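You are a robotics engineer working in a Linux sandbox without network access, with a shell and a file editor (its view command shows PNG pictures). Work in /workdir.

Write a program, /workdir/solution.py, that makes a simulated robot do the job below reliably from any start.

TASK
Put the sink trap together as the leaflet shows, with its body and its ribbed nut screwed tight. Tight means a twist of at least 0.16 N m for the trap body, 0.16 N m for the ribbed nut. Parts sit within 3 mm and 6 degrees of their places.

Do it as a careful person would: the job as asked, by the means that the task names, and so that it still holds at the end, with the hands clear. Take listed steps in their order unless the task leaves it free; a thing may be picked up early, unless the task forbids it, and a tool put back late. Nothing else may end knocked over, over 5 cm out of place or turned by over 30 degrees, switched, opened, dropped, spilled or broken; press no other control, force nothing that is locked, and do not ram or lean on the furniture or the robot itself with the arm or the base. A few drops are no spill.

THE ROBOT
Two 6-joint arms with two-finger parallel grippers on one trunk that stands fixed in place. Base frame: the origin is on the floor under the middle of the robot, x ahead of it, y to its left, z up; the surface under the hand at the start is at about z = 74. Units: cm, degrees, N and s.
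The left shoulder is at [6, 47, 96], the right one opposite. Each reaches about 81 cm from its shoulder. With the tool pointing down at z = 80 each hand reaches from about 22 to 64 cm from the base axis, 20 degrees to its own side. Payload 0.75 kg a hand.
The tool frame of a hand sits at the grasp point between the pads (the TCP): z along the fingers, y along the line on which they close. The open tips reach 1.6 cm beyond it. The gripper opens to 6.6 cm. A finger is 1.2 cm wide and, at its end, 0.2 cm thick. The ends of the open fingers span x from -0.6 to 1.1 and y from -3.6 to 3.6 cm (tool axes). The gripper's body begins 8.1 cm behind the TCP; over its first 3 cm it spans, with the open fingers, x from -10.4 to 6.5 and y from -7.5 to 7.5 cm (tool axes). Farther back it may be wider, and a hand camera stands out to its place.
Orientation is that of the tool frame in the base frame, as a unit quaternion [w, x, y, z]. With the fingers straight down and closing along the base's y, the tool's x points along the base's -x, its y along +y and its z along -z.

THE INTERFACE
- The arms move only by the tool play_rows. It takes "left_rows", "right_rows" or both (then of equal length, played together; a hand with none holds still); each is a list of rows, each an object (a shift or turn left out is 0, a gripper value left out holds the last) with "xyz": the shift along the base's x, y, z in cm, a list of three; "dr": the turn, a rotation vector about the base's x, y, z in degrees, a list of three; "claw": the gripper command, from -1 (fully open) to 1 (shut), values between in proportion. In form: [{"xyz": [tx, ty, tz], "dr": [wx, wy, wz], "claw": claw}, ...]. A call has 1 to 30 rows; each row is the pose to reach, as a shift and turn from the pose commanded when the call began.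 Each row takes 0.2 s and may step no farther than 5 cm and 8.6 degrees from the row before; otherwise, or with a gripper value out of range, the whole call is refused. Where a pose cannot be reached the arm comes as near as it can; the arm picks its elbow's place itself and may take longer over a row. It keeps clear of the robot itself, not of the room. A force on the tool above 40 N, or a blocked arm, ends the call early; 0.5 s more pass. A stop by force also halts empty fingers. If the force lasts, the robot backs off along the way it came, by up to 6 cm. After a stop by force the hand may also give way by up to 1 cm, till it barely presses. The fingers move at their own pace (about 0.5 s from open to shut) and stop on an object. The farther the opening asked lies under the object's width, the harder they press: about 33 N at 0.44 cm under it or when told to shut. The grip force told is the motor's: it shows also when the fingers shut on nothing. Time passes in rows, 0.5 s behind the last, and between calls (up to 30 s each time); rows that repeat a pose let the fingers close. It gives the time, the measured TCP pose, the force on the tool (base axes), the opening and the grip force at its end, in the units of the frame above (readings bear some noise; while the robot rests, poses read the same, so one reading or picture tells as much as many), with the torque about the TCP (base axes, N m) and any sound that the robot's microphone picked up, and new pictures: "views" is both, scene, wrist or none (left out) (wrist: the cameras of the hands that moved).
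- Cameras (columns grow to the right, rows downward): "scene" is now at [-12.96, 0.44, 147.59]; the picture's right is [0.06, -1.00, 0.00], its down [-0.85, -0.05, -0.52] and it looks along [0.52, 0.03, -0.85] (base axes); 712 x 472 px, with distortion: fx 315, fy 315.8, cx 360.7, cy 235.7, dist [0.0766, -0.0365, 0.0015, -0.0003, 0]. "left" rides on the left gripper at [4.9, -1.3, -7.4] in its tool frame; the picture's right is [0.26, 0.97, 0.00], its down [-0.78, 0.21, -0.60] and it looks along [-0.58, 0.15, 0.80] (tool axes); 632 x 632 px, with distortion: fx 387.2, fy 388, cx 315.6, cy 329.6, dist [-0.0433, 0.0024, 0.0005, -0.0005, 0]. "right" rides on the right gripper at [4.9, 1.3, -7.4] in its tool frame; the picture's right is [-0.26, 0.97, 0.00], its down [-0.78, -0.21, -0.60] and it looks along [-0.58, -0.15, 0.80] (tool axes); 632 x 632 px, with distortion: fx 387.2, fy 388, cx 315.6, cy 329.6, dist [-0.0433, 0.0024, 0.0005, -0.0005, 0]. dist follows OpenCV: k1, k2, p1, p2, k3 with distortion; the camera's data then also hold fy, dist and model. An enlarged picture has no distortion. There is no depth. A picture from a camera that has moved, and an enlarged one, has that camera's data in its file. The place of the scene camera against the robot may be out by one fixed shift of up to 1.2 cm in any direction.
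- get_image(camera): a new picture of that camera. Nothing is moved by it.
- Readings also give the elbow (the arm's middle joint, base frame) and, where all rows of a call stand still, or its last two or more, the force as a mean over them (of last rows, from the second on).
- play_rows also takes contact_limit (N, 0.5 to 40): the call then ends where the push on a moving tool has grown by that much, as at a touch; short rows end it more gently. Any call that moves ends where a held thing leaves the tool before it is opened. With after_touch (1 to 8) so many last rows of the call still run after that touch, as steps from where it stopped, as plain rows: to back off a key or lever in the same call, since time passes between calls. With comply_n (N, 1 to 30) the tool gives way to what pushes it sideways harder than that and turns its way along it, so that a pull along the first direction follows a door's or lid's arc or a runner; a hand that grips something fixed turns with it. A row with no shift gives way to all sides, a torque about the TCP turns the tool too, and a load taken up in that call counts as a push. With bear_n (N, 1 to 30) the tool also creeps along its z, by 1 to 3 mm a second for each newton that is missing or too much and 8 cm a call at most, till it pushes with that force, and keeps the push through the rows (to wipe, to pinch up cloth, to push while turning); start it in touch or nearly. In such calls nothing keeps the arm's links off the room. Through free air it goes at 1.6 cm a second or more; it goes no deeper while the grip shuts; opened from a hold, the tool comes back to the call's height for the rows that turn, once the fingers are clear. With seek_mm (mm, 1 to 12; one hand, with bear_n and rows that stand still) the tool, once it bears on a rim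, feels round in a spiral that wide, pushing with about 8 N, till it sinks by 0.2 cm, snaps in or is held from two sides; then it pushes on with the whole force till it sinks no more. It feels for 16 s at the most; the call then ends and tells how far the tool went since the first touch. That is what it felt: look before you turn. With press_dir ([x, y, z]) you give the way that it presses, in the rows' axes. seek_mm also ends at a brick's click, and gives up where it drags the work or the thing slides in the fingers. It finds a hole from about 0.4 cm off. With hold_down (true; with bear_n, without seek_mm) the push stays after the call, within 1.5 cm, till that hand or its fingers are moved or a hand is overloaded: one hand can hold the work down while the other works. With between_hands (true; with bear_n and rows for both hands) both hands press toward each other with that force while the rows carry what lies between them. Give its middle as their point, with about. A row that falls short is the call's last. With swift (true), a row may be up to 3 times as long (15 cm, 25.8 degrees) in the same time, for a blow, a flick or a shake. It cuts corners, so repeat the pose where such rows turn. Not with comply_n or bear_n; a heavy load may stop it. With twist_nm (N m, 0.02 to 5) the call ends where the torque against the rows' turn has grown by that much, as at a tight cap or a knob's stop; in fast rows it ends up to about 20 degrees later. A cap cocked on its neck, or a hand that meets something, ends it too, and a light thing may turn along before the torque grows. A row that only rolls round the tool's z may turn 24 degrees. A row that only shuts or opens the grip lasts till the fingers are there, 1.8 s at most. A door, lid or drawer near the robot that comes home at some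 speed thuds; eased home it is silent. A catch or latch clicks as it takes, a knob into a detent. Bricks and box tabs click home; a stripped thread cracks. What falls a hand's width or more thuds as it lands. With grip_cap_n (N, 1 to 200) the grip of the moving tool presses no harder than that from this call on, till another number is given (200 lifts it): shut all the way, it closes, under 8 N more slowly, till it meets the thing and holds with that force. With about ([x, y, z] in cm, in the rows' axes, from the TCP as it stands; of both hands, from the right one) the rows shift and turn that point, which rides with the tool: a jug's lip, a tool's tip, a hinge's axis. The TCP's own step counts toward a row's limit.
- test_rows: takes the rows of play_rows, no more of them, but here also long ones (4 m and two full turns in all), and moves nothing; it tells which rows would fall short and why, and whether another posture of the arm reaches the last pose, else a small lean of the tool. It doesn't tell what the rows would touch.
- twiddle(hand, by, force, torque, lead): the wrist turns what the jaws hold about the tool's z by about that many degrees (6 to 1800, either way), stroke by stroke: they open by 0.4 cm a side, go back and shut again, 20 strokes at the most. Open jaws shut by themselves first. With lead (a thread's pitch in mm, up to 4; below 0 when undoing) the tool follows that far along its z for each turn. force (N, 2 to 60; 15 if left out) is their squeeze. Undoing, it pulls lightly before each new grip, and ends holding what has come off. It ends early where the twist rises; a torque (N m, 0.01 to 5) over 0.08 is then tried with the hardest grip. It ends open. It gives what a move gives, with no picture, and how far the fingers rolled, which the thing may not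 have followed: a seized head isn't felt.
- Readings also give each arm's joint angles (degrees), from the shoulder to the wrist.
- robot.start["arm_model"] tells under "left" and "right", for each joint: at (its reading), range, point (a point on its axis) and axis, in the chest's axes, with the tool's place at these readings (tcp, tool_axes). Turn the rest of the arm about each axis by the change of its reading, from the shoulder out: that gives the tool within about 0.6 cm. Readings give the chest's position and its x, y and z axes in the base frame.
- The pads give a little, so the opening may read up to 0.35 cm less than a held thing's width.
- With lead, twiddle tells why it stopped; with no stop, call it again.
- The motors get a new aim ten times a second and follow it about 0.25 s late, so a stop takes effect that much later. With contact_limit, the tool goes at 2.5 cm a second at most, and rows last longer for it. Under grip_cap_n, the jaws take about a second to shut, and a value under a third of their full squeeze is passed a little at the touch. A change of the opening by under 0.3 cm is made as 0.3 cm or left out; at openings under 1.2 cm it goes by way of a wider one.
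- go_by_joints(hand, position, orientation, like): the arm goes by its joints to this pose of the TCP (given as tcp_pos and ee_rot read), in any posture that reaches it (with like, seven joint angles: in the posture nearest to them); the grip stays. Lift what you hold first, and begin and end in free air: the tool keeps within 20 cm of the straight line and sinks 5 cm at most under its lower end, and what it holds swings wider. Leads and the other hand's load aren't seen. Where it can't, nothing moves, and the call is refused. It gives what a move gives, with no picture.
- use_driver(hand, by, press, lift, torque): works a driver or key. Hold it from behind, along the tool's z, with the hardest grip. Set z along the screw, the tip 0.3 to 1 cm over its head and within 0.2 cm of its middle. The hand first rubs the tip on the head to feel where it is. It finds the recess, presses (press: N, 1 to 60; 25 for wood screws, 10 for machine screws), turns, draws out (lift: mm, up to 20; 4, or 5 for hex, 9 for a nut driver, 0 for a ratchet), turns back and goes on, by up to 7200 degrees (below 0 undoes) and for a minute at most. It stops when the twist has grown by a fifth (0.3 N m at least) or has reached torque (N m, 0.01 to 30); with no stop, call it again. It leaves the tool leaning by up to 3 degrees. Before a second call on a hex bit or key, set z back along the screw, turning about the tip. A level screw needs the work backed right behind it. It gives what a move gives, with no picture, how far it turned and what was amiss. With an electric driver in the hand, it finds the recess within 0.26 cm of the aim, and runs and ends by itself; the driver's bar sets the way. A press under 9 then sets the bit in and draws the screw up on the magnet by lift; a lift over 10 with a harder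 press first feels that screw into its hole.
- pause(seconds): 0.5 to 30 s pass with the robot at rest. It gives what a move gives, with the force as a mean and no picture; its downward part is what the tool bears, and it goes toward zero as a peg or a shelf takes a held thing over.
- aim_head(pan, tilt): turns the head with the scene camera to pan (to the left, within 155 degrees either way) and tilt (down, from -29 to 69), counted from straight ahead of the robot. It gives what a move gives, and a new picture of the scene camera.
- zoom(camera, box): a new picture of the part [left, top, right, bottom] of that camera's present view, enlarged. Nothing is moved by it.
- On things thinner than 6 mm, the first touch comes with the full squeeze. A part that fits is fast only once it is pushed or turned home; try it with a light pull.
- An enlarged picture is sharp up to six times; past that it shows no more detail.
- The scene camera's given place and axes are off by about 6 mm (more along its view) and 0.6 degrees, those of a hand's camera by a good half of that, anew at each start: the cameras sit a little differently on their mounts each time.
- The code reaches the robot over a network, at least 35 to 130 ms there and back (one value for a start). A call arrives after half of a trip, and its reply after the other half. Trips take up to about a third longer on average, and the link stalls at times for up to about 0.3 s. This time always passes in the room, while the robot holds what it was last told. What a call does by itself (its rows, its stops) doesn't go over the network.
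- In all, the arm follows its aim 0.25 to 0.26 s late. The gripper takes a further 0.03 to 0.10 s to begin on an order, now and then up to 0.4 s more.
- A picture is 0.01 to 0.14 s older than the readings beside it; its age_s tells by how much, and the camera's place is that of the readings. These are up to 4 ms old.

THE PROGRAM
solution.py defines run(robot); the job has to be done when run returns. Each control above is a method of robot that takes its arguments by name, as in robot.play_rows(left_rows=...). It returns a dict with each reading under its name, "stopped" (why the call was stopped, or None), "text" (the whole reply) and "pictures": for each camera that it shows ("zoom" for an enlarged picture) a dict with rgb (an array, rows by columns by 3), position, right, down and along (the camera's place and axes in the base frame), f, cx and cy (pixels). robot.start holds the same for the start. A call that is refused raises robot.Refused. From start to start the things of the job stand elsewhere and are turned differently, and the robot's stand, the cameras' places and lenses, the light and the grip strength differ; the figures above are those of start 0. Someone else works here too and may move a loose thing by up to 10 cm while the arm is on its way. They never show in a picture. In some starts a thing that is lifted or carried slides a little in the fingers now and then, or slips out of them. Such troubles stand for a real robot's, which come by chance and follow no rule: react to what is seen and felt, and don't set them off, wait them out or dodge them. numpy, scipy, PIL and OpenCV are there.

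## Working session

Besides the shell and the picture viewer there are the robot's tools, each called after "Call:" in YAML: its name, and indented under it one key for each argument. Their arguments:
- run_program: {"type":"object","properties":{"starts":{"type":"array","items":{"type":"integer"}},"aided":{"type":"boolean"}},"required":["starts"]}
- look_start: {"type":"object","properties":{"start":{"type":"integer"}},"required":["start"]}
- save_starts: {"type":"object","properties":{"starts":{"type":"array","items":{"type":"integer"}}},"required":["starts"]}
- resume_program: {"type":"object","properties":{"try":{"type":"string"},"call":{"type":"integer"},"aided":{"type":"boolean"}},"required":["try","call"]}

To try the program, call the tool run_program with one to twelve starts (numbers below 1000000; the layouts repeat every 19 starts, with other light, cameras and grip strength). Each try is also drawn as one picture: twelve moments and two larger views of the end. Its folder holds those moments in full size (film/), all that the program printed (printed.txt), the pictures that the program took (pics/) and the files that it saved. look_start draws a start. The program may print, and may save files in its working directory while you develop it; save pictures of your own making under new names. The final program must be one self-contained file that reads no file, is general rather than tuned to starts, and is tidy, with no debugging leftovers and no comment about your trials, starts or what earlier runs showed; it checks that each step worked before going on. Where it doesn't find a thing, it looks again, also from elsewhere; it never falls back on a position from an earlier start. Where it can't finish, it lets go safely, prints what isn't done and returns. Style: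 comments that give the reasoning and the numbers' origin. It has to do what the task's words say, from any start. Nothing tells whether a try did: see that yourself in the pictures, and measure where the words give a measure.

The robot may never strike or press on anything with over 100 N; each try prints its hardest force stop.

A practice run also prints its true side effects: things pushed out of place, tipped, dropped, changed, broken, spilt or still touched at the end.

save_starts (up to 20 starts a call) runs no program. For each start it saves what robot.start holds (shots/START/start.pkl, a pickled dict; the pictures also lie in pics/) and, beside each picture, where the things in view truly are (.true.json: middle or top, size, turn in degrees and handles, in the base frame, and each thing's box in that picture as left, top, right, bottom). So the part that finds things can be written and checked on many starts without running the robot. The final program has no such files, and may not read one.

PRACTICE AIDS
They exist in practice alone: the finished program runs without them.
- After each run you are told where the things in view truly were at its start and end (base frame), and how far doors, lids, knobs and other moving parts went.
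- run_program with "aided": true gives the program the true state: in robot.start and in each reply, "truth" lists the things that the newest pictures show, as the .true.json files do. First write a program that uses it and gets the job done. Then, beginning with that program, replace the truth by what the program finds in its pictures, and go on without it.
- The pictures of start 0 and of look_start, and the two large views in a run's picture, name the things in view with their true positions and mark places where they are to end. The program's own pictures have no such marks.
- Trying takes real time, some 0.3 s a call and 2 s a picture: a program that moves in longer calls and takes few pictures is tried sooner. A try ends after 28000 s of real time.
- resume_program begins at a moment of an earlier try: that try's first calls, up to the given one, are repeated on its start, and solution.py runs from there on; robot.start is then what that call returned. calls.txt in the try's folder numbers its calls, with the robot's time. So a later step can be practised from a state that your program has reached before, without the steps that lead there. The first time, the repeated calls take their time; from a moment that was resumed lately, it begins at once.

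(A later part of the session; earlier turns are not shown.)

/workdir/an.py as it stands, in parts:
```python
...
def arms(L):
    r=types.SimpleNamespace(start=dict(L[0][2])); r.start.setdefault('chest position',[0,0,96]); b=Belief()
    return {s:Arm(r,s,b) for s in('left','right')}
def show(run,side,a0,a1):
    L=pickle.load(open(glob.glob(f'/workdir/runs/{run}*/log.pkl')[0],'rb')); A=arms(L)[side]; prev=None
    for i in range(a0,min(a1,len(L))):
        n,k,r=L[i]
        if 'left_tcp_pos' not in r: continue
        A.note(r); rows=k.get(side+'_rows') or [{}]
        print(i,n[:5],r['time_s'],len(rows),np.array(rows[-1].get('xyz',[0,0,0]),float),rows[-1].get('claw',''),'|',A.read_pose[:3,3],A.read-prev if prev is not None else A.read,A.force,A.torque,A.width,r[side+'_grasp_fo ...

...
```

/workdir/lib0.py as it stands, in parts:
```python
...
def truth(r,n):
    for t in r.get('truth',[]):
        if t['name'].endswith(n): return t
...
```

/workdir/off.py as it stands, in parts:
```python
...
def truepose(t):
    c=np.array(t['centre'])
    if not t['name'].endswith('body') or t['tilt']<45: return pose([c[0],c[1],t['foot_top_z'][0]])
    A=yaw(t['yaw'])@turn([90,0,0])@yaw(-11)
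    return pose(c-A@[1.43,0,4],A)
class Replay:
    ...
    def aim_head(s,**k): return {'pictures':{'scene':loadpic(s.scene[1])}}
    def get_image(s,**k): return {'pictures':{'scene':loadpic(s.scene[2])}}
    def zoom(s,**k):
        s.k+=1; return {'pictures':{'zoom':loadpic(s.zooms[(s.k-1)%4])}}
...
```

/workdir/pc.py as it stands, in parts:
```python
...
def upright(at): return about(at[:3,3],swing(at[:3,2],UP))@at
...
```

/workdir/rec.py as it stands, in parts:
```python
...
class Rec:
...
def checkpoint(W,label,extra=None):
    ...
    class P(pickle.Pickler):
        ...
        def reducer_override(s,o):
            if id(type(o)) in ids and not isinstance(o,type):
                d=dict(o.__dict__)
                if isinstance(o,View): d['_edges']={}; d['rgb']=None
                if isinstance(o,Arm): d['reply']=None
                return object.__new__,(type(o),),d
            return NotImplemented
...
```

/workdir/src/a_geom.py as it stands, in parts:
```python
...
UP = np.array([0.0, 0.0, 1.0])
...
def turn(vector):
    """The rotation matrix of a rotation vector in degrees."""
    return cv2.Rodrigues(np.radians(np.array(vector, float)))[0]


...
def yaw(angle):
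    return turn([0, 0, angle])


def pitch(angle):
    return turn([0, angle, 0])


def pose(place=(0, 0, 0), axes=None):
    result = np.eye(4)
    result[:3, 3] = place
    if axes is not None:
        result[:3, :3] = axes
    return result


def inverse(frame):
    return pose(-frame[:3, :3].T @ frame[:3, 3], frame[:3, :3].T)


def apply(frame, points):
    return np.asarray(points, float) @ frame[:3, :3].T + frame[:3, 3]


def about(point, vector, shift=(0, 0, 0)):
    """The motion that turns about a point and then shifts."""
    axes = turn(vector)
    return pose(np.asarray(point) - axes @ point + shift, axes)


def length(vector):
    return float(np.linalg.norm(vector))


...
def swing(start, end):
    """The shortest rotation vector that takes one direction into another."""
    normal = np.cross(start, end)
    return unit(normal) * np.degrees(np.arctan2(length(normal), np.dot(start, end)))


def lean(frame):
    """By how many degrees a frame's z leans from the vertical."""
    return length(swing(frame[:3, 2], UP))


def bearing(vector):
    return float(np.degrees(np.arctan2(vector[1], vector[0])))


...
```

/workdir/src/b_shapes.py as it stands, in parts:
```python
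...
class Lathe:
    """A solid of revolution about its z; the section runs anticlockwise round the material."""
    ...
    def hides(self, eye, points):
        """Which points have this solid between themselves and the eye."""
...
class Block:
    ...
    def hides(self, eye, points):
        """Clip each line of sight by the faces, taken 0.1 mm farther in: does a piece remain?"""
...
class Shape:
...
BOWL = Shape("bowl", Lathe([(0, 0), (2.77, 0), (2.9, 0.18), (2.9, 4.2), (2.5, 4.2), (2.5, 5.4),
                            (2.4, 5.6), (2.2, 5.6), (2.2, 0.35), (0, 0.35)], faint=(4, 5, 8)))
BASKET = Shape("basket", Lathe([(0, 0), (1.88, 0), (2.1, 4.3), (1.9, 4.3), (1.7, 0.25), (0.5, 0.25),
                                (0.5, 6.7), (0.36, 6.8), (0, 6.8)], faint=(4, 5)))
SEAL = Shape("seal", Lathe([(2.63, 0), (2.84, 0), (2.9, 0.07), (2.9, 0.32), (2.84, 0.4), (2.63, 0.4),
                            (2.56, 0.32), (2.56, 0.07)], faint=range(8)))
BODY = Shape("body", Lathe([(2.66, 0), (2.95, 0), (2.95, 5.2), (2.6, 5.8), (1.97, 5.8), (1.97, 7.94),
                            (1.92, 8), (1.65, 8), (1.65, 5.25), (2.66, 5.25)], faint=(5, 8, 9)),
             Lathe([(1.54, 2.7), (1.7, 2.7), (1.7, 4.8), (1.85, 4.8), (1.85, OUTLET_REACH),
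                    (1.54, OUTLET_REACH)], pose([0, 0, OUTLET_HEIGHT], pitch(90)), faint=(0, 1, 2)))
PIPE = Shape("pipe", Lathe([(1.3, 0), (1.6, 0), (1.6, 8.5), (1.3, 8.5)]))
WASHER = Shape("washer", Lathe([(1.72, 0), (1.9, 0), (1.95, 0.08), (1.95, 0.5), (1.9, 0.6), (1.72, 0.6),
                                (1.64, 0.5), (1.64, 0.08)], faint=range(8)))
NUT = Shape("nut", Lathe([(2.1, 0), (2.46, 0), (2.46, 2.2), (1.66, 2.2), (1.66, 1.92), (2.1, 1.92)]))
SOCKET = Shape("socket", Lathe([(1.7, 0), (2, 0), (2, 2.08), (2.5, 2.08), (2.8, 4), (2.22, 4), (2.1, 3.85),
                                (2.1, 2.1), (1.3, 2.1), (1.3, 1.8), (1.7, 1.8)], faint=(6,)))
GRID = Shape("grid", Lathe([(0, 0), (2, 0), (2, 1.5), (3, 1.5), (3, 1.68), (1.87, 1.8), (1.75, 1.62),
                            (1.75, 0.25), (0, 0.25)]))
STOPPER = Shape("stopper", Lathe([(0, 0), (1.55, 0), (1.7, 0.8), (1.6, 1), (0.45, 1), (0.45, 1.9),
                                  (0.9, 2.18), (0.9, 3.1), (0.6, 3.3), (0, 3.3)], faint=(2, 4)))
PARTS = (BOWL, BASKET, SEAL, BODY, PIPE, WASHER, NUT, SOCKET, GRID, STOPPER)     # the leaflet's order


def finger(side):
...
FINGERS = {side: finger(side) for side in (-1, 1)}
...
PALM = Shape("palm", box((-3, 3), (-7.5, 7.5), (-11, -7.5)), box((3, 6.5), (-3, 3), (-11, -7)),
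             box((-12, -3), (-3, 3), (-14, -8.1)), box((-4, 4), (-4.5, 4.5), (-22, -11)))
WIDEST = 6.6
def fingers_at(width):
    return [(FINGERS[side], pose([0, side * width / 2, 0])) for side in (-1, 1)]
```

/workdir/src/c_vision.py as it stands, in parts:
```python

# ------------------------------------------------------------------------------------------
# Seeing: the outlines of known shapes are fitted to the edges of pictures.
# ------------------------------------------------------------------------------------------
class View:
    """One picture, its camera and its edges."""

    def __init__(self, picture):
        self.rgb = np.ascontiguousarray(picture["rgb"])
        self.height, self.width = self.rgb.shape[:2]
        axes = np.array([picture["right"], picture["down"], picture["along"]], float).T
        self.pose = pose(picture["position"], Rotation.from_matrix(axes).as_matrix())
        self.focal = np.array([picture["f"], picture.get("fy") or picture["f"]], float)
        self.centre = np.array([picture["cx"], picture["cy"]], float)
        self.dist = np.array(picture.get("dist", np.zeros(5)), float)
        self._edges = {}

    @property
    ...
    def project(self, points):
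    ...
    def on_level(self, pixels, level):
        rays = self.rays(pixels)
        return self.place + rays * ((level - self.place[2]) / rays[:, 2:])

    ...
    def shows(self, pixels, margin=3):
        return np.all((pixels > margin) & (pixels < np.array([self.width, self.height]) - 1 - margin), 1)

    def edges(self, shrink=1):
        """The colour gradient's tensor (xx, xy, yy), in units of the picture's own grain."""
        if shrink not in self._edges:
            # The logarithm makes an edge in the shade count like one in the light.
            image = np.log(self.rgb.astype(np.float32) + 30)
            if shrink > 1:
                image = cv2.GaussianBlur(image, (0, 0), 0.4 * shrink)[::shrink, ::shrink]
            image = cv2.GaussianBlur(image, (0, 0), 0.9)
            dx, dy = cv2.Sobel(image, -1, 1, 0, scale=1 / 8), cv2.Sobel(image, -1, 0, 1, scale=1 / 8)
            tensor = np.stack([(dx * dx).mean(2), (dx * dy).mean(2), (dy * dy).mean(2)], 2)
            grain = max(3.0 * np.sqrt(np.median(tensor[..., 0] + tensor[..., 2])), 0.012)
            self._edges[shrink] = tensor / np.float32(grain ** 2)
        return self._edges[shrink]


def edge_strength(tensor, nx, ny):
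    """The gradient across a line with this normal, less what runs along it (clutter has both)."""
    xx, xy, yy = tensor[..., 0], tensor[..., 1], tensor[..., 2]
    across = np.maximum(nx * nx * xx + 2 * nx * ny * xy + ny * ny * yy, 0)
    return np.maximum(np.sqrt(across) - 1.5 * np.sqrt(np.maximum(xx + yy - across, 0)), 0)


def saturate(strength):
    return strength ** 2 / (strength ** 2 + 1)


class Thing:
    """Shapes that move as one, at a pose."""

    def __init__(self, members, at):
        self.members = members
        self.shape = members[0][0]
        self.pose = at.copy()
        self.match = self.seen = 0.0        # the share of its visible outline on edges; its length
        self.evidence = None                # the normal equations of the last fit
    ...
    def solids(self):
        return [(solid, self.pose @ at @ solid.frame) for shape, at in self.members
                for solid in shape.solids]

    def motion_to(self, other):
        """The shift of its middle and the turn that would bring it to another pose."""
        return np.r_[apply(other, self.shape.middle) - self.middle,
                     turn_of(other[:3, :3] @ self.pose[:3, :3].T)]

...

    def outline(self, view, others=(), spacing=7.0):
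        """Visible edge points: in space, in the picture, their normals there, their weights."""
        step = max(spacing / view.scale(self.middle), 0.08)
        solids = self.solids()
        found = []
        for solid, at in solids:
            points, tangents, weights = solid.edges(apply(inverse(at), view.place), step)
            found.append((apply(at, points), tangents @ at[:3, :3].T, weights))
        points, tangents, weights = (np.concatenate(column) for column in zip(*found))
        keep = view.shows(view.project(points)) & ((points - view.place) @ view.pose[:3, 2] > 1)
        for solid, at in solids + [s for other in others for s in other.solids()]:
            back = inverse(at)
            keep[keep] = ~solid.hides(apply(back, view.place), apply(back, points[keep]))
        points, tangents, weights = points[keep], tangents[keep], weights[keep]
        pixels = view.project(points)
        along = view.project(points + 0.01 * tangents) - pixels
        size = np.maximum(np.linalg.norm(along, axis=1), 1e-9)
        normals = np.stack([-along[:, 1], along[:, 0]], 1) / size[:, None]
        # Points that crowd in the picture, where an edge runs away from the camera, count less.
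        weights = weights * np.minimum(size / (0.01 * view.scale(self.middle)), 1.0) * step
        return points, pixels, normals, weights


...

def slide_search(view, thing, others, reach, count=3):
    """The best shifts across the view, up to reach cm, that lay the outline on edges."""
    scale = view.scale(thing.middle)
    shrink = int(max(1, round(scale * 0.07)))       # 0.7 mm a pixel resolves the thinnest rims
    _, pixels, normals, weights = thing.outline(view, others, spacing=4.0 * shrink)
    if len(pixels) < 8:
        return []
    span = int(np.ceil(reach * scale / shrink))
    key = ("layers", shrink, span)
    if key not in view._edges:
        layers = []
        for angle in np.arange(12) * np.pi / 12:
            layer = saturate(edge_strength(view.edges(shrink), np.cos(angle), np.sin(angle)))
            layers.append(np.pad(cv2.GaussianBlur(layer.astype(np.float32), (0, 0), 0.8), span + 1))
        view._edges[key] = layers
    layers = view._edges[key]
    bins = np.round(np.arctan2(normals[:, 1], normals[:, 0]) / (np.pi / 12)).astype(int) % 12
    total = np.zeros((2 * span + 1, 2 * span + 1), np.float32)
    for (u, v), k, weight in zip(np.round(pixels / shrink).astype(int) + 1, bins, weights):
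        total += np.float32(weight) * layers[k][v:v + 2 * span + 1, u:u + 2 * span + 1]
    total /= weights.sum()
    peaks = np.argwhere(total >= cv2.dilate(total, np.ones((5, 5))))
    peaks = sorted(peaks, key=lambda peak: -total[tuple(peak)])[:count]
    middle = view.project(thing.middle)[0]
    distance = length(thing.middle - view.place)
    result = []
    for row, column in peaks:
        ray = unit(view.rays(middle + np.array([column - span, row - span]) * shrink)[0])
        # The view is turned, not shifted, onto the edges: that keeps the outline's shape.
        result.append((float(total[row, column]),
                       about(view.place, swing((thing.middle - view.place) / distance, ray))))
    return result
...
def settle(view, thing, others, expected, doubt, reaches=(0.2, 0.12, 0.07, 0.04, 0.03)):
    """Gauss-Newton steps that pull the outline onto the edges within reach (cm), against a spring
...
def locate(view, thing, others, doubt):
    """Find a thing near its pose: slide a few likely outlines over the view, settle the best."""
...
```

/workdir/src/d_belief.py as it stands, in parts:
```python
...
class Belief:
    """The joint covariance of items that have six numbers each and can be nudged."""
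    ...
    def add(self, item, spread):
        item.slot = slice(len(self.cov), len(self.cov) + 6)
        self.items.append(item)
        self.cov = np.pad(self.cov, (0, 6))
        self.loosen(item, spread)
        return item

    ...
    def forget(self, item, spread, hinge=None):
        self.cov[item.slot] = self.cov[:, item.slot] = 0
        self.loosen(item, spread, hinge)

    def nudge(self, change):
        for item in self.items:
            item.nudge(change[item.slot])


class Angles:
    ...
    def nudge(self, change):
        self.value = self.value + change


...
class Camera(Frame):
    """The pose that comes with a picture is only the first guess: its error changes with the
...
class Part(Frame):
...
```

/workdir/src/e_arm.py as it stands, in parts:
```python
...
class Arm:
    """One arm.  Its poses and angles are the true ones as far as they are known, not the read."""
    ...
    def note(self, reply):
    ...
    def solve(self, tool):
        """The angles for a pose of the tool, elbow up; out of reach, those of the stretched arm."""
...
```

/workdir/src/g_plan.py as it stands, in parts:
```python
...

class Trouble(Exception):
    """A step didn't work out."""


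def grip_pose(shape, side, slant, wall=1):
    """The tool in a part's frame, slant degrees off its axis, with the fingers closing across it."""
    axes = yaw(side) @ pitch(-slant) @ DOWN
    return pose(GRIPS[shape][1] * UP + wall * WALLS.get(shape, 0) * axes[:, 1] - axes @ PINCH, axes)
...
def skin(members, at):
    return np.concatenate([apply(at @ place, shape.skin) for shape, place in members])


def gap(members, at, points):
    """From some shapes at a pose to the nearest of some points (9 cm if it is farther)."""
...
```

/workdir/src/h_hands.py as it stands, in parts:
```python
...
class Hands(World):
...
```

```bash
cd /workdir && cut -c1-170 $(ls -d runs/* | tail -1)/out.txt
```

```text
l 26 77 0 [ 1.99  0.29 -2.28] f0 5 b0 0.05
   G 5,2,-121(3|4) 4,-0,-69(-1|5) 1,2,-41(-1|4) 1,0,-11(-6|4) 4,-0,-10(5|4) 10,-2,13(-7|4)
   F -10,5,-6(6|5) -3,-3,3(-3|5) -5,-5,5(-5|4)
l 34 77 10 [ 1.74  0.23 -1.97] f0 4 b0 -0.09
   G -2,6,-122(-2|4) 4,-0,-68(-7|5) 3,-2,-44(-4|4) 4,1,-16(-7|4) 11,-0,1(-8|4)
   F 9,-2,6(-6|3) 3,-2,6(-6|4) -2,5,3(-15|2)
l 42 77 25 [ 1.65  0.11 -1.77] f0 4 b0 -0.07
   G 2,3,-115(-8|4) 3,-1,-73(-4|4) 4,-0,-46(-2|4) 12,-1,-8(17|4) 19,-1,14(7|4)
   F 1,6,7(-23|3) -2,-4,6(-21|3) -7,5,10(6|2)
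l 50 77 0 [ 1.02  0.23 -1.25] f0 4 b0 -0.15
   G 4,-2,-106(-20|3) 10,-2,-55(-29|3) 15,-1,-19(-40|3) 21,-1,13(-53|3)
   F 0,10,15(-15|4) 4,-5,21(-41|2) 11,4,12(-12|2)
l 56 77 25 [ 1.16  0.1  -1.26] f0 2 b0 -0.30
   G 16,-1,-101(-31|3) 28,-2,-46(-46|3) 10,-1,-21(-46|3) 1,1,0(-5|3)
   F 8,8,27(-47|2) 6,-4,28(-49|2) 8,-3,29(-9|3)
l 64 77 35 [ 1.11 -0.01 -1.09] f0 3 b0 -0.04
   G 11,1,-86(-21|3) 9,2,-68(-5|3) 7,4,-41(-4|3) -4,3,-0(-20|3)
   F 9,2,40(-16|3) 10,-1,25(-1|2) 3,-3,23(-23|4)
l 48 78 45 [ 1.46 -0.09 -0.44] f0 3 b0 0.07
   G -11,-5,-125(16|3) -5,8,-78(18|4) -3,1,-51(22|3) 4,3,-26(22|3) 16,3,18(3|4)
   F 4,1,19(11|2) -11,-0,7(-7|3) -6,8,8(22|3)
l 55 82 25 [ 1.    0.43 -1.43] f0 4 b0 -0.10
   G 5,-8,-112(-12|3) -1,-6,-75(-4|3) 3,5,-32(-17|4) 4,6,3(-27|3)
   F 1,1,11(-11|4) 7,0,11(-11|4) 11,0,15(-29|3)
l 55 87 0 [ 0.33  1.32 -1.64] f0 2 b0 -0.15
   G -5,-3,-109(-17|4) -1,-4,-59(-23|3) 5,-0,-29(-28|4) -0,-0,-18(-14|4) -3,0,7(-21|3)
   F 1,-2,6(-160|-1) -2,-4,24(-24|3) 4,11,25(-25|1)
l 55 91 25 [ 0.6   1.03 -1.63] f0 4 b0 -0.11
   G 6,-2,-113(-11|4) -4,-1,-67(-12|4) 6,0,-36(-17|4) 2,0,-5(-23|3)
   F 3,6,28(-28|4) -0,1,18(-18|3) 11,-3,29(-29|4)
l 55 97 0 [-2.29  6.4  -4.11] f0 -1 b0 -0.15
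   G -1,-1,-133(7|5) -1,-1,-86(14|5) 5,0,-41(2|5) -1,1,-37(23|5) 3,-0,-2(13|2)
   F -1,4,-43(42|-5) -4,-3,-12(12|5) -5,3,-14(14|1)
l 55 97 25 [ 0.28  1.49 -1.77] f0 2 b0 -0.22
   G 8,1,-105(-24|4) 4,2,-66(-21|4) -5,-0,-36(-24|4) -7,1,-27(-8|4) 6,3,20(-30|4)
   F 3,-3,33(-32|3) -3,2,-4(-214|1) 2,-4,20(-20|4)
l 58 95 10 [-0.44  2.73 -2.29] f0 -0 b0 -0.16
   G 1,-2,-136(9|4) 6,-4,-82(9|4) 6,-2,-51(11|-1) -2,-3,-45(31|4) 1,-3,-16(26|3) 4,-2,17(9|3)
   F -1,3,21(245|4) -1,-0,-16(16|4) -2,1,-2(2|3)
55 87 60 the arm was stopped: it fell short
r 26 77 0 [ 2.    0.29 -2.29] f0 5 b0 0.08
   G -9,8,-119(3|4) -1,1,-76(8|5) -3,-2,-50(12|5) 1,-4,-24(11|5) 3,-2,5(6|4)
   F -12,5,-9(9|5) -13,-1,-5(6|4) -10,-2,-7(7|4)
r 34 77 10 [ 1.73  0.24 -1.97] f0 4 b0 0.04
   G -5,-5,-123(5|4) 3,3,-74(6|4) 14,5,-35(-4|4) 14,1,-7(-7|4)
   F -2,-3,-5(5|5) -12,-10,4(-22|4) -4,3,-3(-9|2)
r 42 77 25 [ 1.65  0.12 -1.77] f0 4 b0 0.01
   G -2,-7,-118(-1|4) -5,10,-78(6|4) 5,2,-43(2|4) 6,0,-19(35|4) 6,-3,8(27|4)
   F 1,6,2(-19|3) 4,-12,2(-18|4) -22,1,-12(28|5)
r 50 77 0 [ 1.01  0.24 -1.25] f0 3 b0 -0.07
   G 5,-3,-104(-19|4) 10,-1,-60(-21|3) 6,-4,-43(-13|3) 9,4,-11(-21|3) 12,3,3(-22|3)
   F -22,-3,-5(-28|2) -2,4,6(-7|3) 0,-12,9(-27|3)
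r 56 77 25 [ 1.15  0.11 -1.26] f0 3 b0 -0.04
   G 8,6,-110(-12|3) 13,-4,-49(-29|3) 19,-2,-23(-30|4) 18,-3,16(-6|3)
   F -1,5,2(-22|3) 1,-2,-1(-19|2) -10,4,6(14|2)
r 64 77 35 [ 1.11 -0.01 -1.09] f0 4 b0 0.01
   G 19,-4,-95(-11|4) 6,-5,-51(-17|4) -2,-3,-30(-13|4) -6,-1,-4(-13|3)
   F -1,8,9(14|2) 12,-4,21(3|2) 5,-9,12(-11|4)
r 48 78 45 [ 1.46 -0.09 -0.44] f0 4 b0 0.13
   G -10,-4,-125(18|3) -8,-5,-82(24|3) -5,-2,-48(23|4) 2,-1,-23(22|3) 2,-2,-5(27|3)
   F 2,-10,14(16|3) -6,0,-2(-6|4) -1,-10,22(7|2)
r 55 82 25 [ 1.    0.43 -1.43] f0 4 b0 -0.06
   G 9,12,-113(-8|3) 7,5,-68(-8|3) 9,-3,-44(-5|4) 8,-4,3(-26|4)
   F -8,-0,5(-49|2) 9,-2,-1(0|4) 9,8,10(-52|3)
r 55 87 0 [ 0.33  1.3  -1.64] f0 4 b0 -0.12
   G 5,-0,-107(-18|4) 1,2,-64(-18|3) -3,-2,-38(-19|4) -2,-3,-14(-17|4) 2,-1,-4(-13|3)
   F 0,2,6(-7|4) 6,-3,28(-29|3) 5,2,4(-261|-2)
r 55 91 25 [ 0.6   1.03 -1.63] f0 4 b0 -0.04
   G 8,9,-110(-11|4) -1,5,-67(-10|4) 1,-2,-46(-4|4) 10,-2,-9(-16|3) 11,-5,30(-43|1)
   F 10,-2,16(-16|4) 3,1,9(-9|4) 9,0,21(-21|4)
r 55 97 0 [-2.56  6.94 -4.38] f0 -3 b0 0.32
   G 16,3,-110(2|6) 12,-7,-66(2|-5) 3,-7,-93(56|5) -0,3,-22(23|-3) 0,1,13(10|3)
   F -1,-2,-11(11|-5) 0,2,-1(1|-1) -0,5,-12(11|2)
r 55 97 25 [ 0.27  1.5  -1.77] f0 4 b0 -0.08
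   G 1,-5,-113(-10|4) 6,-6,-75(-2|5) -1,2,-40(-7|5) 4,6,-17(-5|4) -7,4,5(-10|4)
   F -8,-2,-12(-207|1) 12,-4,22(-21|2) -1,1,12(-12|2)
r 58 95 10 [-0.45  2.75 -2.3 ] f0 2 b0 -0.07
   G 8,3,-113(-11|4) 1,3,-111(33|3) -6,1,-56(22|4) 10,0,-7(-2|3)
   F -3,-1,-19(20|4) -5,1,1(-1|4) -6,-2,-2(2|3)
55 87 60 the arm was stopped: it fell short
```

```bash
cd /workdir
ls runs/037_start19/pics | head -30; python3 - <<'EOF'
import cv2,numpy as np,glob
fs=sorted(glob.glob('/workdir/runs/037_start19/pics/*zoom.png'))
a=cv2.imread(fs[1]); b=cv2.imread('/workdir/runs/037_start19/m544.jpg'); c=cv2.imread('/workdir/runs/036_start19/m527.jpg')
cv2.imwrite('/workdir/v/m1.png',np.vstack([np.hstack([cv2.resize(x[380:600,140:500],None,fx=2,fy=2) for x in (a,b)]),cv2.resize(c[170:500,20:500],None,fx=3,fy=2)]))
EOF
```

```text
611_zoom.json
611_zoom.png
612_zoom.json
612_zoom.png
620_zoom.json
620_zoom.png
621_zoom.json
621_zoom.png
623_zoom.json
623_zoom.png
631_zoom.json
631_zoom.png
632_zoom.json
632_zoom.png
638_zoom.json
638_zoom.png
643_zoom.json
643_zoom.png
645_zoom.json
645_zoom.png
647_zoom.json
647_zoom.png
648_zoom.json
648_zoom.png
657_zoom.json
657_zoom.png
659_zoom.json
659_zoom.png
667_zoom.json
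667_zoom.png
```

View /workdir/v/m1.png

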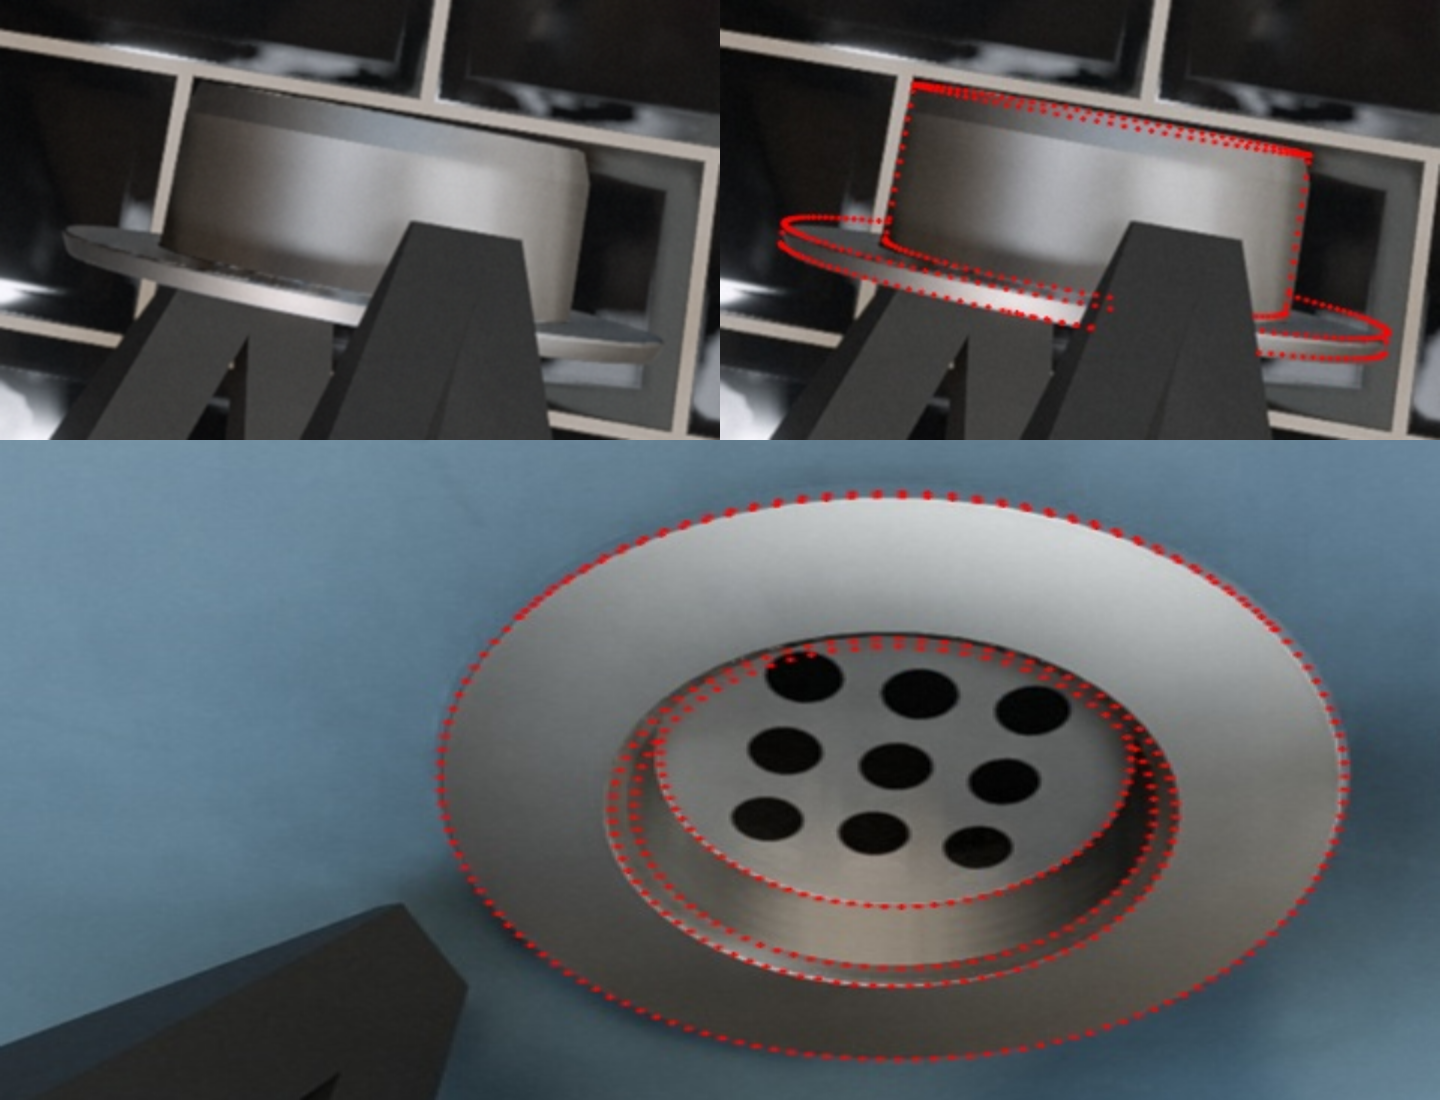

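```bash
cd /workdir && python3 - <<'EOF'
import re
def sub(f,a,b,n=1):
    s=open(f).read(); assert s.count(a)>=1,(f,a); open(f,'w').write(s.replace(a,b) if n==0 else s.replace(a,b,n))
sub('src/b_shapes.py','''GRID = Shape("grid", Lathe([(0, 0), (2, 0), (2, 1.5), (3, 1.5), (3, 1.68), (1.87, 1.8), (1.75, 1.62),
                            (1.75, 0.25), (0, 0.25)]))''','''GRID = Shape("grid", Lathe([(0, 0), (1.9, 0), (2, 0.3), (2, 1.58), (3, 1.58), (2.9, 1.8), (1.9, 1.8),
                            (1.77, 1.62), (1.77, 0.25), (0, 0.25)], faint=(7,)))''')
# vision
sub('src/c_vision.py','''def slide_search(view, thing, others, reach, count=3):
    """The best shifts across the view, up to reach cm, that lay the outline on edges."""
    scale = view.scale(thing.middle)
    shrink = int(max(1, round(scale * 0.07)))       # 0.7 mm a pixel resolves the thinnest rims
''','''def slide_search(view, thing, others, reach, grain=0.07):
    """The three best shifts across the view, up to reach cm, that lay the outline on edges.
    A grain of 0.7 mm resolves the thinnest rims; a coarser one forgives a rougher guess."""
    scale = view.scale(thing.middle)
    shrink = int(max(1, round(scale * grain)))
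''')
sub('src/c_vision.py','''    span = int(np.ceil(reach * scale / shrink))
    key = ("layers", shrink, span)
    if key not in view._edges:
        layers = []
        for angle in np.arange(12) * np.pi / 12:
            layer = saturate(edge_strength(view.edges(shrink), np.cos(angle), np.sin(angle)))
            layers.append(np.pad(cv2.GaussianBlur(layer.astype(np.float32), (0, 0), 0.8), span + 1))
        view._edges[key] = layers
    layers = view._edges[key]
''','''    span = min(int(np.ceil(reach * scale / shrink)), MARGIN - 1)
    layers = view.layers(shrink)
''')
sub('src/c_vision.py','np.round(pixels / shrink).astype(int) + 1, bins','np.round(pixels / shrink).astype(int) + MARGIN - span, bins')
sub('src/c_vision.py','''    peaks = sorted(peaks, key=lambda peak: -total[tuple(peak)])[:count]
''','''    peaks = peaks[np.argsort(-total[tuple(peaks.T)])[:3]]
''')
sub('src/c_vision.py','''        return self._edges[shrink]

''','''        return self._edges[shrink]

    def layers(self, shrink):
        """How clear an edge each pixel has in each of twelve directions, with a blank margin."""
        if shrink not in self._layers:
            clear = [saturate(edge_strength(self.edges(shrink), np.cos(angle), np.sin(angle)))
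                     for angle in np.arange(12) * np.pi / 12]
            self._layers[shrink] = [np.pad(cv2.GaussianBlur(layer.astype(np.float32), (0, 0), 0.8), MARGIN)
                                    for layer in clear]
        return self._layers[shrink]

    def tint(self, points):
        """The median colour at some points as brightness, red less blue and green, in logarithms,
        so that the light and the camera's cast cancel in the difference of two tints."""
        pixels = self.project(points)
        columns, rows = np.round(pixels[self.shows(pixels)]).astype(int).T
        if not len(rows):
            return np.full(3, np.inf)
        red, green, blue = colour = np.median(np.log(self.rgb[rows, columns] + 10.0), 0)
        return np.array([colour.mean(), red - blue, green - colour.mean()])

''')
sub('src/c_vision.py','        self._edges = {}\n','        self._edges, self._layers = {}, {}\n')
sub('src/c_vision.py','''class View:
''','''MARGIN = 80     # the farthest that an outline is slid, in pixels of a shrunk picture


class View:
''')
sub('src/c_vision.py','''        keep = view.shows(view.project(points)) & ((points - view.place) @ view.pose[:3, 2] > 1)
        for solid, at in solids + [s for other in others for s in other.solids()]:
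            back = inverse(at)
            keep[keep] = ~solid.hides(apply(back, view.place), apply(back, points[keep]))
        points''','''        keep = self.visible(view, points, others)
        points''')
sub('src/c_vision.py','''        solids = self.solids()
        found = []
        for solid, at in solids:
''','''        found = []
        for solid, at in self.solids():
''')
sub('src/c_vision.py','''    def outline(self, view''','''    def visible(self, view, points, others):
        """Which of its points are in the picture and hidden neither by itself nor by others."""
        keep = view.shows(view.project(points)) & ((points - view.place) @ view.pose[:3, 2] > 1)
        for solid, at in [solid for thing in (self, *others) for solid in thing.solids()]:
            back = inverse(at)
            keep[keep] = ~solid.hides(apply(back, view.place), apply(back, points[keep]))
        return keep

    def face(self, view, others=()):
        """The points of its first shape's surface that show."""
        points = apply(self.pose, self.shape.skin)
        return points[self.visible(view, points, others)]

    def outline(self, view''')
sub('rec.py',"d['_edges']={};","d['_edges']={}; d['_layers']={};")
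EOF
cat > src/f_world.py <<'EOF'


# ------------------------------------------------------------------------------------------
# The workplace: where things are, from the pictures.
# ------------------------------------------------------------------------------------------
TABLE, BOARD, BOARD_SIZE = 74.0, 74.8, np.array([32.0, 86.0])       # the board is 8 mm thick
BARS = 0.8                      # the rings lie on two bars each, this high
# The parts' tints less the board's, and how far they stray with the light and the view.
WHITE, BLACK = (0.05, 0.35, -0.02), (-0.85, 0.25, -0.02)
TINTS = {BOWL: WHITE, BASKET: (-0.7, 0.07, 0.23), SEAL: BLACK, BODY: (0.25, 0.35, -0.02),
         PIPE: (-0.15, 0.27, -0.02), WASHER: (-0.4, 1.15, -0.16), NUT: WHITE, SOCKET: WHITE,
         GRID: (-0.3, 0.37, -0.02), STOPPER: BLACK}
TINT_SPREAD = np.array([0.4, 0.25, 0.1])


def attitudes(shape):
    """The ways in which a part can rest on a flat top, each with whether its bearing matters."""
    ways = [(np.eye(3), shape is BODY)]
    if shape in (BOWL, NUT, SOCKET, GRID):
        ways.append((pitch(180), False))
    if shape is BODY:       # on its side it rolls by 11 degrees either way, till the outlet bears
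        ways += [(turn([90 * way, 0, 0]) @ yaw(-11 * way), True) for way in (1, -1)]
    elif shape not in (SEAL, WASHER, GRID):     # a tapered one lies with its axis off the level
        ways.append((pitch(90 - {BASKET: 3, SOCKET: 11, STOPPER: -19}.get(shape, 0)), True))
    return ways


def resting(shape, axes, middle, level=BOARD):
    """The pose of a part with these axes, its middle over a place and its lowest point on a level."""
    place = np.r_[middle[:2], 0] - axes @ shape.middle
    return pose([*place[:2], level - (shape.skin @ axes[2]).min()], axes)


def tint_misfit(tint, expected):
    return float(np.square((tint - expected) / TINT_SPREAD).sum())


class World:
    def __init__(self, robot):
        self.robot, self.belief = robot, Belief()
        self.arms = [Arm(robot, side, self.belief) for side in ("left", "right")]
        for arm, other in zip(self.arms, self.arms[::-1]):
            arm.other = other
            # The task gives the mounts' errors: some 3 mm and 0.3 degrees.
            arm.camera = self.belief.add(Camera(arm.side, robot.start["pictures"][arm.side], arm),
                                         [0.3, 0.3, 0.4, 0.3, 0.3, 0.3])
            arm.fingers = self.belief.add(Part(FINGERS[1], fingers_at(WIDEST), arm), 0.0)
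        picture = robot.aim_head(pan=0, tilt=50)["pictures"]["scene"]
        self.scene = self.belief.add(Camera("scene", picture), [1.0, 1.0, 1.0, 0.7, 0.7, 0.7])
        self.parts = {shape: self.belief.add(Part(shape), 0.0) for shape in PARTS}
        self.board = None       # its near right and far left corners
        self.rests = []         # points on the bars that the rings lie on

    def picture(self, camera, points=None):
        """A new view from a camera: all of it, or enlarged round some points."""
        wide = camera.wide
        if points is None:
            view = View(self.robot.get_image(camera=camera.name)["pictures"][camera.name])
        else:
            wide.pose = camera.pose
            pixels, size = wide.project(points), np.array([wide.width, wide.height])
            low, high = np.clip(pixels.min(0), 0, size), np.clip(pixels.max(0), 0, size)
            half = size * np.clip(((high - low) / size).max(), 1 / 6, 1) / 2
            middle = np.clip((low + high) / 2, half, size - half)
            frame = np.r_[middle - half, middle + half].astype(int).tolist()
            view = View(self.robot.zoom(camera=camera.name, box=frame)["pictures"]["zoom"])
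        view.camera, view.pose = camera, camera.pose
        return view

    def in_the_way(self, camera, part):
        """All that may hide a part from a camera."""
        things = [other.thing() for other in self.parts.values() if other.found and other is not part]
        for arm in self.arms:
            if part is not arm.fingers:
                things.append(Thing(fingers_at(arm.width), arm.pose))
            if camera is not arm.camera:
                things.append(Thing([(PALM, np.eye(4))], arm.pose))
        return things

    def doubt(self, camera, part):
        """How the part's pose against the camera hangs on the belief, its covariance, and what
        the edges' noise doesn't cover: the models' sizes tell the distance to 0.5 % only."""
        middle, size = apply(part.pose, part.pivot), len(self.belief.cov)
        slope, sight = part.slope(middle, size) - camera.slope(middle, size), middle - camera.pose[:3, 3]
        floor = np.diag(np.square([0.01] * 3 + [0.3] * 3))
        floor[:3, :3] += 0.005 ** 2 * np.outer(sight, sight)
        return slope, slope @ self.belief.cov @ slope.T, floor

    def measure(self, view, part):
        """Look for a part in a view near where it is believed to be, and learn from the fit.
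        Returns whether it is there, or None where too little of it would show to tell."""
        view.pose, thing = view.camera.pose, part.thing()
        others = self.in_the_way(view.camera, part)
        if thing.outline(view, others)[3].sum() < 6:
            return None
        _, doubt, floor = self.doubt(view.camera, part)
        locate(view, thing, others, 2.5 * doubt + 9 * floor)
        # A true fit has 50 to 90 % of its outline on edges, the bare board gives under 20 %.
        return thing.match > 0.4 and thing.seen > 5 and self.learn(view, part, thing)

    def learn(self, view, part, thing):
        """The filter's update by a fit, unless that lies too far from what was expected."""
        normal, pull = thing.evidence
        normal = normal + 1e-6 * np.eye(6)
        fit, total = inverse(view.pose) @ thing.pose, np.zeros(len(self.belief.cov))
        for _ in range(3):      # the first errors are several degrees, so the update is iterated
            view.pose = view.camera.pose
            slope, doubt, floor = self.doubt(view.camera, part)
            evidence = pull + normal @ (part.thing().motion_to(view.pose @ fit) + slope @ total)
            blend = np.linalg.inv(np.eye(6) + normal @ (doubt + floor))
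            surprise = np.linalg.solve(normal, evidence) @ blend @ evidence
            if surprise > 40 and not total.any():       # chance gives some 6, hardly ever 25
                return False
            gain = self.belief.cov @ slope.T @ blend
            self.belief.nudge(gain @ evidence - total)
            total = gain @ evidence
        cov = self.belief.cov - gain @ normal @ slope @ self.belief.cov
        self.belief.cov = (cov + cov.T) / 2
        return True

    def find_board(self):
        """The board is the rectangle of its size that is bluest inside its rim against outside."""
        view = self.picture(self.scene)
        ground = np.stack(np.meshgrid(np.arange(10, 90, 0.5), np.arange(-70, 70, 0.5), [BOARD],
                                      indexing="ij"), -1)[:, :, 0]
        pixels = view.project(ground.reshape(-1, 3)).reshape(*ground.shape[:2], 2).astype(np.float32)
        colour = np.log(cv2.remap(view.rgb, pixels, None, cv2.INTER_LINEAR) + 10.0)
        sizes = [(2 * BOARD_SIZE[::-1] + more).astype(int) for more in (-7, 1, 9)]      # bands of 2 cm
        sums = [cv2.boxFilter(colour[..., 2] - colour[..., 0], -1, size.tolist(), normalize=False)
                for size in sizes]
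        inside, outside = np.diff(sums, axis=0) / np.diff(np.prod(sizes, axis=1))[:, None, None]
        best = np.unravel_index(np.argmax(inside - outside), inside.shape)
        if (inside - outside)[best] < 0.1:      # the board gives about 0.3
            raise Trouble("the board isn't to be seen")
        self.board = ground[best][:2] + np.outer([-0.5, 0.5], BOARD_SIZE)

    def level(self, points, margin=0.0):
        """The height of what lies under some points: the board, taken wider by margin, or the table."""
        over = np.all((points[..., :2] > self.board[0] - margin) & (points[..., :2] < self.board[1] + margin), -1)
        return np.where(over, BOARD, TABLE)

    def places(self, step, margin):
        """Points step apart all over the board and a margin round it."""
        xs, ys = (np.linspace(low - margin, high + margin, int((high - low + 2 * margin) / step) + 2)
                  for low, high in self.board.T)
        return np.array([(x, y, BOARD) for x in xs for y in ys])

    def tiles(self):
        """Four enlarged views that cover the board, and overlap by more than any part's size."""
        x, y = self.board.mean(0)
        return [self.picture(self.scene, np.array([(x + dx, y + along + dy, z) for dy in (-17, 17)
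                                                   for dx, z in ((-21, TABLE), (21, TABLE + 6))]))
                for along in (-33, -11, 11, 33)]

    def trap(self):
        return [part for part in self.parts.values() if part.fitted]

    def candidates(self, views, part):
        """The likeliest poses of a part, or of the trap so far, anywhere on or near the board."""
        shape, members, ways = part.shape, part.members, attitudes(part.shape)
        if part.fitted:
            members = [(other.shape, inverse(part.pose) @ other.pose) for other in self.trap()]
            ways = [(np.eye(3), self.parts[BODY].fitted)]
        ways = [yaw(angle) @ axes for axes, matters in ways for angle in range(0, 360, 15 if matters else 360)]
        # An outline keeps its form over a sixth of the distance from the camera.
        step = min(length(view.place - [*self.board.mean(0), BOARD]) for view in views) / 6
        rough = []
        for place in self.places(step, 2):
            view = min(views, key=lambda view: view.off_middle(place))
            for axes in ways if view.off_middle(place) < 1 else ():
                start = resting(shape, axes, place, BOARD + BARS / 2 * (shape in RINGS))
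                thing = Thing(members, start)
                for merit, move in slide_search(view, thing, (), 0.6 * step, grain=0.17):
                    moved = view.on_level(view.project(apply(move, thing.middle)), thing.middle[2])[0]
                    rough.append((merit, Thing(members, pose(moved - thing.middle) @ start), view))
        board = {view: view.tint(self.places(2, -1)) for view in views}

        def merit_of(match, thing, view):
            return match - 0.1 * tint_misfit(view.tint(thing.face(view)) - board[view], TINTS[shape])
        rough = sorted(rough, key=lambda entry: -entry[0])[:80]
        for _, thing, _ in sorted(rough, key=lambda entry: -merit_of(*entry))[:14]:
            view, start = min(views, key=lambda view: view.off_middle(thing.middle)), thing.pose
            settle(view, thing, (), start, np.diag(np.square(self.spread(part, start))),
                   reaches=(0.5, 0.3, 0.2, 0.12, 0.07, 0.05))
            if thing.seen > 8:
                yield merit_of(thing.match, thing, view), part, thing, view

    def spread(self, part, at):
        """How well a part's pose is known from its resting on something alone."""
        low = apply(at, part.shape.skin)
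        low = low[low[:, 2] < low[:, 2].min() + 1]
        # The scene camera may be out by 1.5 cm, and a part that is over the board's edge tips.
        if (self.level(low, -1.0) < BOARD).any():
            return 3, 3, 0.5, 10, 10, 10
        if part.shape in RINGS:         # it may be on its bars or beside them
            return 3, 3, 0.4, 3, 3, 1
        return (3, 3, 0.02, 0.1, 0.1, 10) if abs(at[2, 2]) > 0.99 else (3, 3, 0.1, 3, 3, 10)

    def search(self, views):
        """Find the parts that aren't known.  The best fits come first, and what they hide or
        stand on is no longer open to the others."""
        missing = [part for part in self.parts.values() if not part.found]
        fits = [fit for part in missing if not part.carrier for fit in self.candidates(views, part)]
        for merit, part, thing, view in sorted(fits, key=lambda fit: -fit[0]):
            if part.found or merit < 0.33:
                continue
            others = self.in_the_way(view.camera, part)
            if (len(thing.face(view, others)) > 0.6 * len(thing.face(view))
                    and all(gap(other.members, other.pose, skin(thing.members, thing.pose)) > -0.4
                            for other in others)):
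                spread = self.spread(part, thing.pose)
                part.local = thing.pose
                if spread[3] < 1:
                    part.local = resting(part.shape, upright(thing.pose)[:3, :3], thing.middle)
                self.belief.forget(part, spread)
                part.found = self.learn(view, part, thing)
        for part in self.trap():
            part.found = self.parts[BOWL].found
EOF
python3 - <<'EOF'
def sub(f,a,b,n=1):
    s=open(f).read(); assert s.count(a)>=1,(f,a); open(f,'w').write(s.replace(a,b,n))
sub('/workdir/src/c_vision.py','''    def edges(self, shrink=1):''','''    def off_middle(self, point):
        """How far from the picture's middle a point shows; 1 is the picture's rim."""
        return np.abs(2 * self.project(point)[0] / [self.width, self.height] - 1).max()

    def edges(self, shrink=1):''')
sub('/workdir/src/a_geom.py','''def bearing(vector):''','''def upright(frame):
    """The nearest frame whose z is vertical, up or down."""
    return about(frame[:3, 3], swing(frame[:3, 2], UP * np.sign(frame[2, 2]))) @ frame


def bearing(vector):''')
sub('/workdir/src/a_geom.py','''# ------------------------------------------------------------------------------------------
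# Geometry.''','''
class Trouble(Exception):
    """A step didn't work out."""


# ------------------------------------------------------------------------------------------
# Geometry.''')
sub('/workdir/src/g_plan.py','''class Trouble(Exception):
    """A step didn't work out."""


''','')
sub('/workdir/src/b_shapes.py',"# the leaflet's order\n","# the leaflet's order\nRINGS = (SEAL, WASHER)\n")
EOF
cat > t11.py <<'EOF'
exec(open('off.py').read())
from multiprocessing import Pool
def one(d):
    t0=time.time(); r=Replay(d); W=Hands(r)
    for a in W.arms: a.note(r.last)
    W.find_board(); c=np.array(r.truth['board']['centre']); views=W.tiles(); out=[]
    cand=W.candidates; allf=[]
    def spy(v,p):
        f=list(cand(v,p)); allf.extend(f); return f
    W.candidates=spy; W.search(views)
    e=np.median([p.pose[:3,3]-truepose(r.truth[s.name])[:3,3] for s,p in W.parts.items()],0)
    for s,p in W.parts.items():
        T=truepose(r.truth[s.name])
        good=lambda P: length((P[:3,3]-T[:3,3]-e)[:2])<1.2 and (P[:3,2]@T[:3,2]>.9) and (s is not BODY or P[:3,0]@T[:3,0]>.9) or (s is PIPE and 0)
        tr=max([f[0] for f in allf if f[1] is p and good(f[2].pose)]+[0]); fa=max([f[0] for f in allf if f[1] is p and not good(f[2].pose)]+[0])
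        out.append('%s%s %.0f/%.0f'%('' if p.found and good(p.pose) else '**',s.name[:3],100*tr,100*fa))
    return '%s %.0fs %s %s'%(d[-7:],time.time()-t0,W.board.mean(0)-c[:2],' '.join(out))
with Pool(os.cpu_count()) as p:
    for l in p.map(one,sorted(glob.glob(sys.argv[1] if len(sys.argv)>1 else 'runs/038_*'))): print(l)
EOF
nproc; OMP_NUM_THREADS=1 OPENBLAS_NUM_THREADS=1 python3 t11.py
```

```text
2
start38 17s [0. 1.] bow 76/56 bas 64/37 sea 86/25 bod 67/35 pip 59/57 was 69/0 nut 73/50 soc 60/41 gri 69/55 sto 74/55
start39 17s [-0.5 -1.5] bow 77/58 bas 56/39 sea 84/12 bod 75/41 pip 64/51 was 68/0 nut 76/60 soc 70/49 gri 55/55 sto 74/47
start40 16s [-0.5  0. ] bow 73/50 bas 57/33 sea 93/32 bod 52/33 pip 54/43 was 74/0 nut 65/46 soc 61/43 gri 55/51 sto 79/53
start41 16s [ 2. -1.] bow 63/51 **bas 62/66 sea 87/36 bod 50/25 pip 70/53 was 61/0 **nut 0/42 soc 62/31 gri 65/47 sto 69/51
start42 16s [0.5 0. ] bow 66/55 bas 57/41 sea 85/19 bod 59/45 pip 63/55 was 71/0 **nut 0/41 soc 66/39 gri 55/41 sto 62/42
start43 16s [ 0.5 -2. ] bow 68/48 bas 62/42 sea 82/34 bod 54/34 pip 66/48 was 66/0 nut 73/41 soc 66/26 gri 68/45 sto 68/45
start44 15s [-0.5 -1.5] bow 75/52 bas 60/44 sea 86/30 bod 68/58 pip 64/49 was 64/0 nut 70/42 soc 70/43 gri 66/47 sto 71/51
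start45 17s [0.5 2. ] bow 75/52 bas 62/52 sea 86/24 bod 46/32 pip 73/37 was 66/0 nut 72/52 soc 67/49 **gri 60/65 sto 68/54
start46 15s [ 1.  -0.5] bow 77/50 bas 68/63 sea 90/43 bod 70/42 pip 75/61 was 63/0 nut 73/61 soc 72/55 gri 68/48 sto 75/59
start47 15s [-1.  -0.5] bow 80/58 bas 55/43 sea 89/4 bod 55/10 pip 62/56 was 70/0 nut 79/42 soc 69/34 gri 59/49 sto 77/59
```

```bash
cd /workdir && cat > t12.py <<'EOF'
exec(open('off.py').read())
ims=[]
for n,s in ((41,NUT),(42,NUT),(41,BASKET),(45,GRID),(45,BODY),(39,GRID),(38,PIPE),(46,BASKET)):
    r=Replay(f'runs/038_start{n}'); W=Hands(r); W.find_board(); views=W.tiles(); T=truepose(r.truth[s.name]); p=W.parts[s]
    fs=sorted(W.candidates(views,p),key=lambda f:-f[0])
    print(n,s.name,T[:3,3],[('%.2f %.2f %.0f'%(f[0],f[2].match,f[2].seen),f[2].pose[:3,3].round(1).tolist(),round(lean(f[2].pose))) for f in fs[:4]])
    v=min(views,key=lambda v:v.off_middle(T[:3,3])); u=v.project(T[:3,3]+2*UP)[0].astype(int)
    im=v.rgb[...,::-1].copy(); big=cv2.resize(cv2.getRectSubPix(im,(140,140),(float(u[0]),float(u[1]))),None,fx=3,fy=3)
    for q in fs[0][2].outline(v,(),3)[1]: cv2.circle(big,tuple(((q-u+70)*3).astype(int).tolist()),1,(0,0,255),-1)
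    ims.append(big)
cv2.imwrite('v/m1.png',np.vstack([np.hstack(ims[:4]),np.hstack(ims[4:])]))
EOF
python3 t12.py
```

```text
41 nut [ 55.4 -15.5  74.8] [('0.42 0.44 39', [38.8, -5.8, 77.3], 92), ('0.40 0.43 42', [38.7, -6.6, 77.2], 87), ('0.39 0.41 42', [38.6, -6.6, 77.2], 88), ('0.39 0.42 39', [38.6, -7.4, 77.3], 91)]
42 nut [ 44.  -41.9  73.7] [('0.41 0.43 42', [35.2, 0.7, 77.2], 85), ('0.41 0.42 44', [33.0, 0.8, 77.4], 95), ('0.40 0.42 42', [35.2, 0.7, 77.2], 85), ('0.36 0.38 49', [54.0, -27.7, 74.8], 0)]
41 basket [52.8  3.8 74.8] [('0.66 0.67 29', [53.0, 3.3, 77.0], 92), ('0.62 0.67 49', [55.1, 3.4, 74.8], 0), ('0.62 0.67 49', [55.1, 3.4, 74.8], 0), ('0.58 0.64 29', [53.0, 3.3, 77.0], 93)]
45 grid [ 46.1 -27.4  74.8] [('0.65 0.70 32', [61.6, -20.1, 76.4], 142), ('0.60 0.61 51', [46.9, -25.6, 74.8], 0), ('0.60 0.61 51', [46.9, -25.6, 74.8], 0), ('0.60 0.60 51', [46.9, -25.6, 74.8], 0)]
45 body [47.06 37.69 77.67] [('0.46 0.47 76', [47.5, 39.2, 77.7], 90), ('0.32 0.33 34', [58.5, -21.2, 77.4], 86), ('0.31 0.37 89', [47.5, 39.2, 77.7], 90), ('0.31 0.37 89', [47.5, 39.2, 77.7], 90)]
39 grid [30.1  0.6 74.8] [('0.55 0.70 51', [29.5, -0.5, 74.8], 0), ('0.55 0.70 51', [29.5, -0.5, 74.8], 0), ('0.55 0.70 51', [29.5, -0.5, 74.8], 0), ('0.55 0.58 38', [60.8, -14.1, 76.8], 169)]
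38 pipe [50.6  2.9 74.8] [('0.59 0.61 38', [50.8, 4.3, 74.8], 0), ('0.59 0.61 38', [50.8, 4.3, 74.8], 0), ('0.57 0.68 36', [55.1, 6.3, 75.9], 87), ('0.57 0.68 36', [55.1, 6.3, 75.9], 87)]
46 basket [55.6 32.2 74.8] [('0.68 0.69 48', [56.8, 32.3, 74.0], 2), ('0.68 0.69 48', [56.8, 32.3, 74.0], 2), ('0.68 0.69 48', [56.8, 32.3, 74.0], 2), ('0.68 0.69 48', [56.8, 32.3, 74.0], 2)]
```

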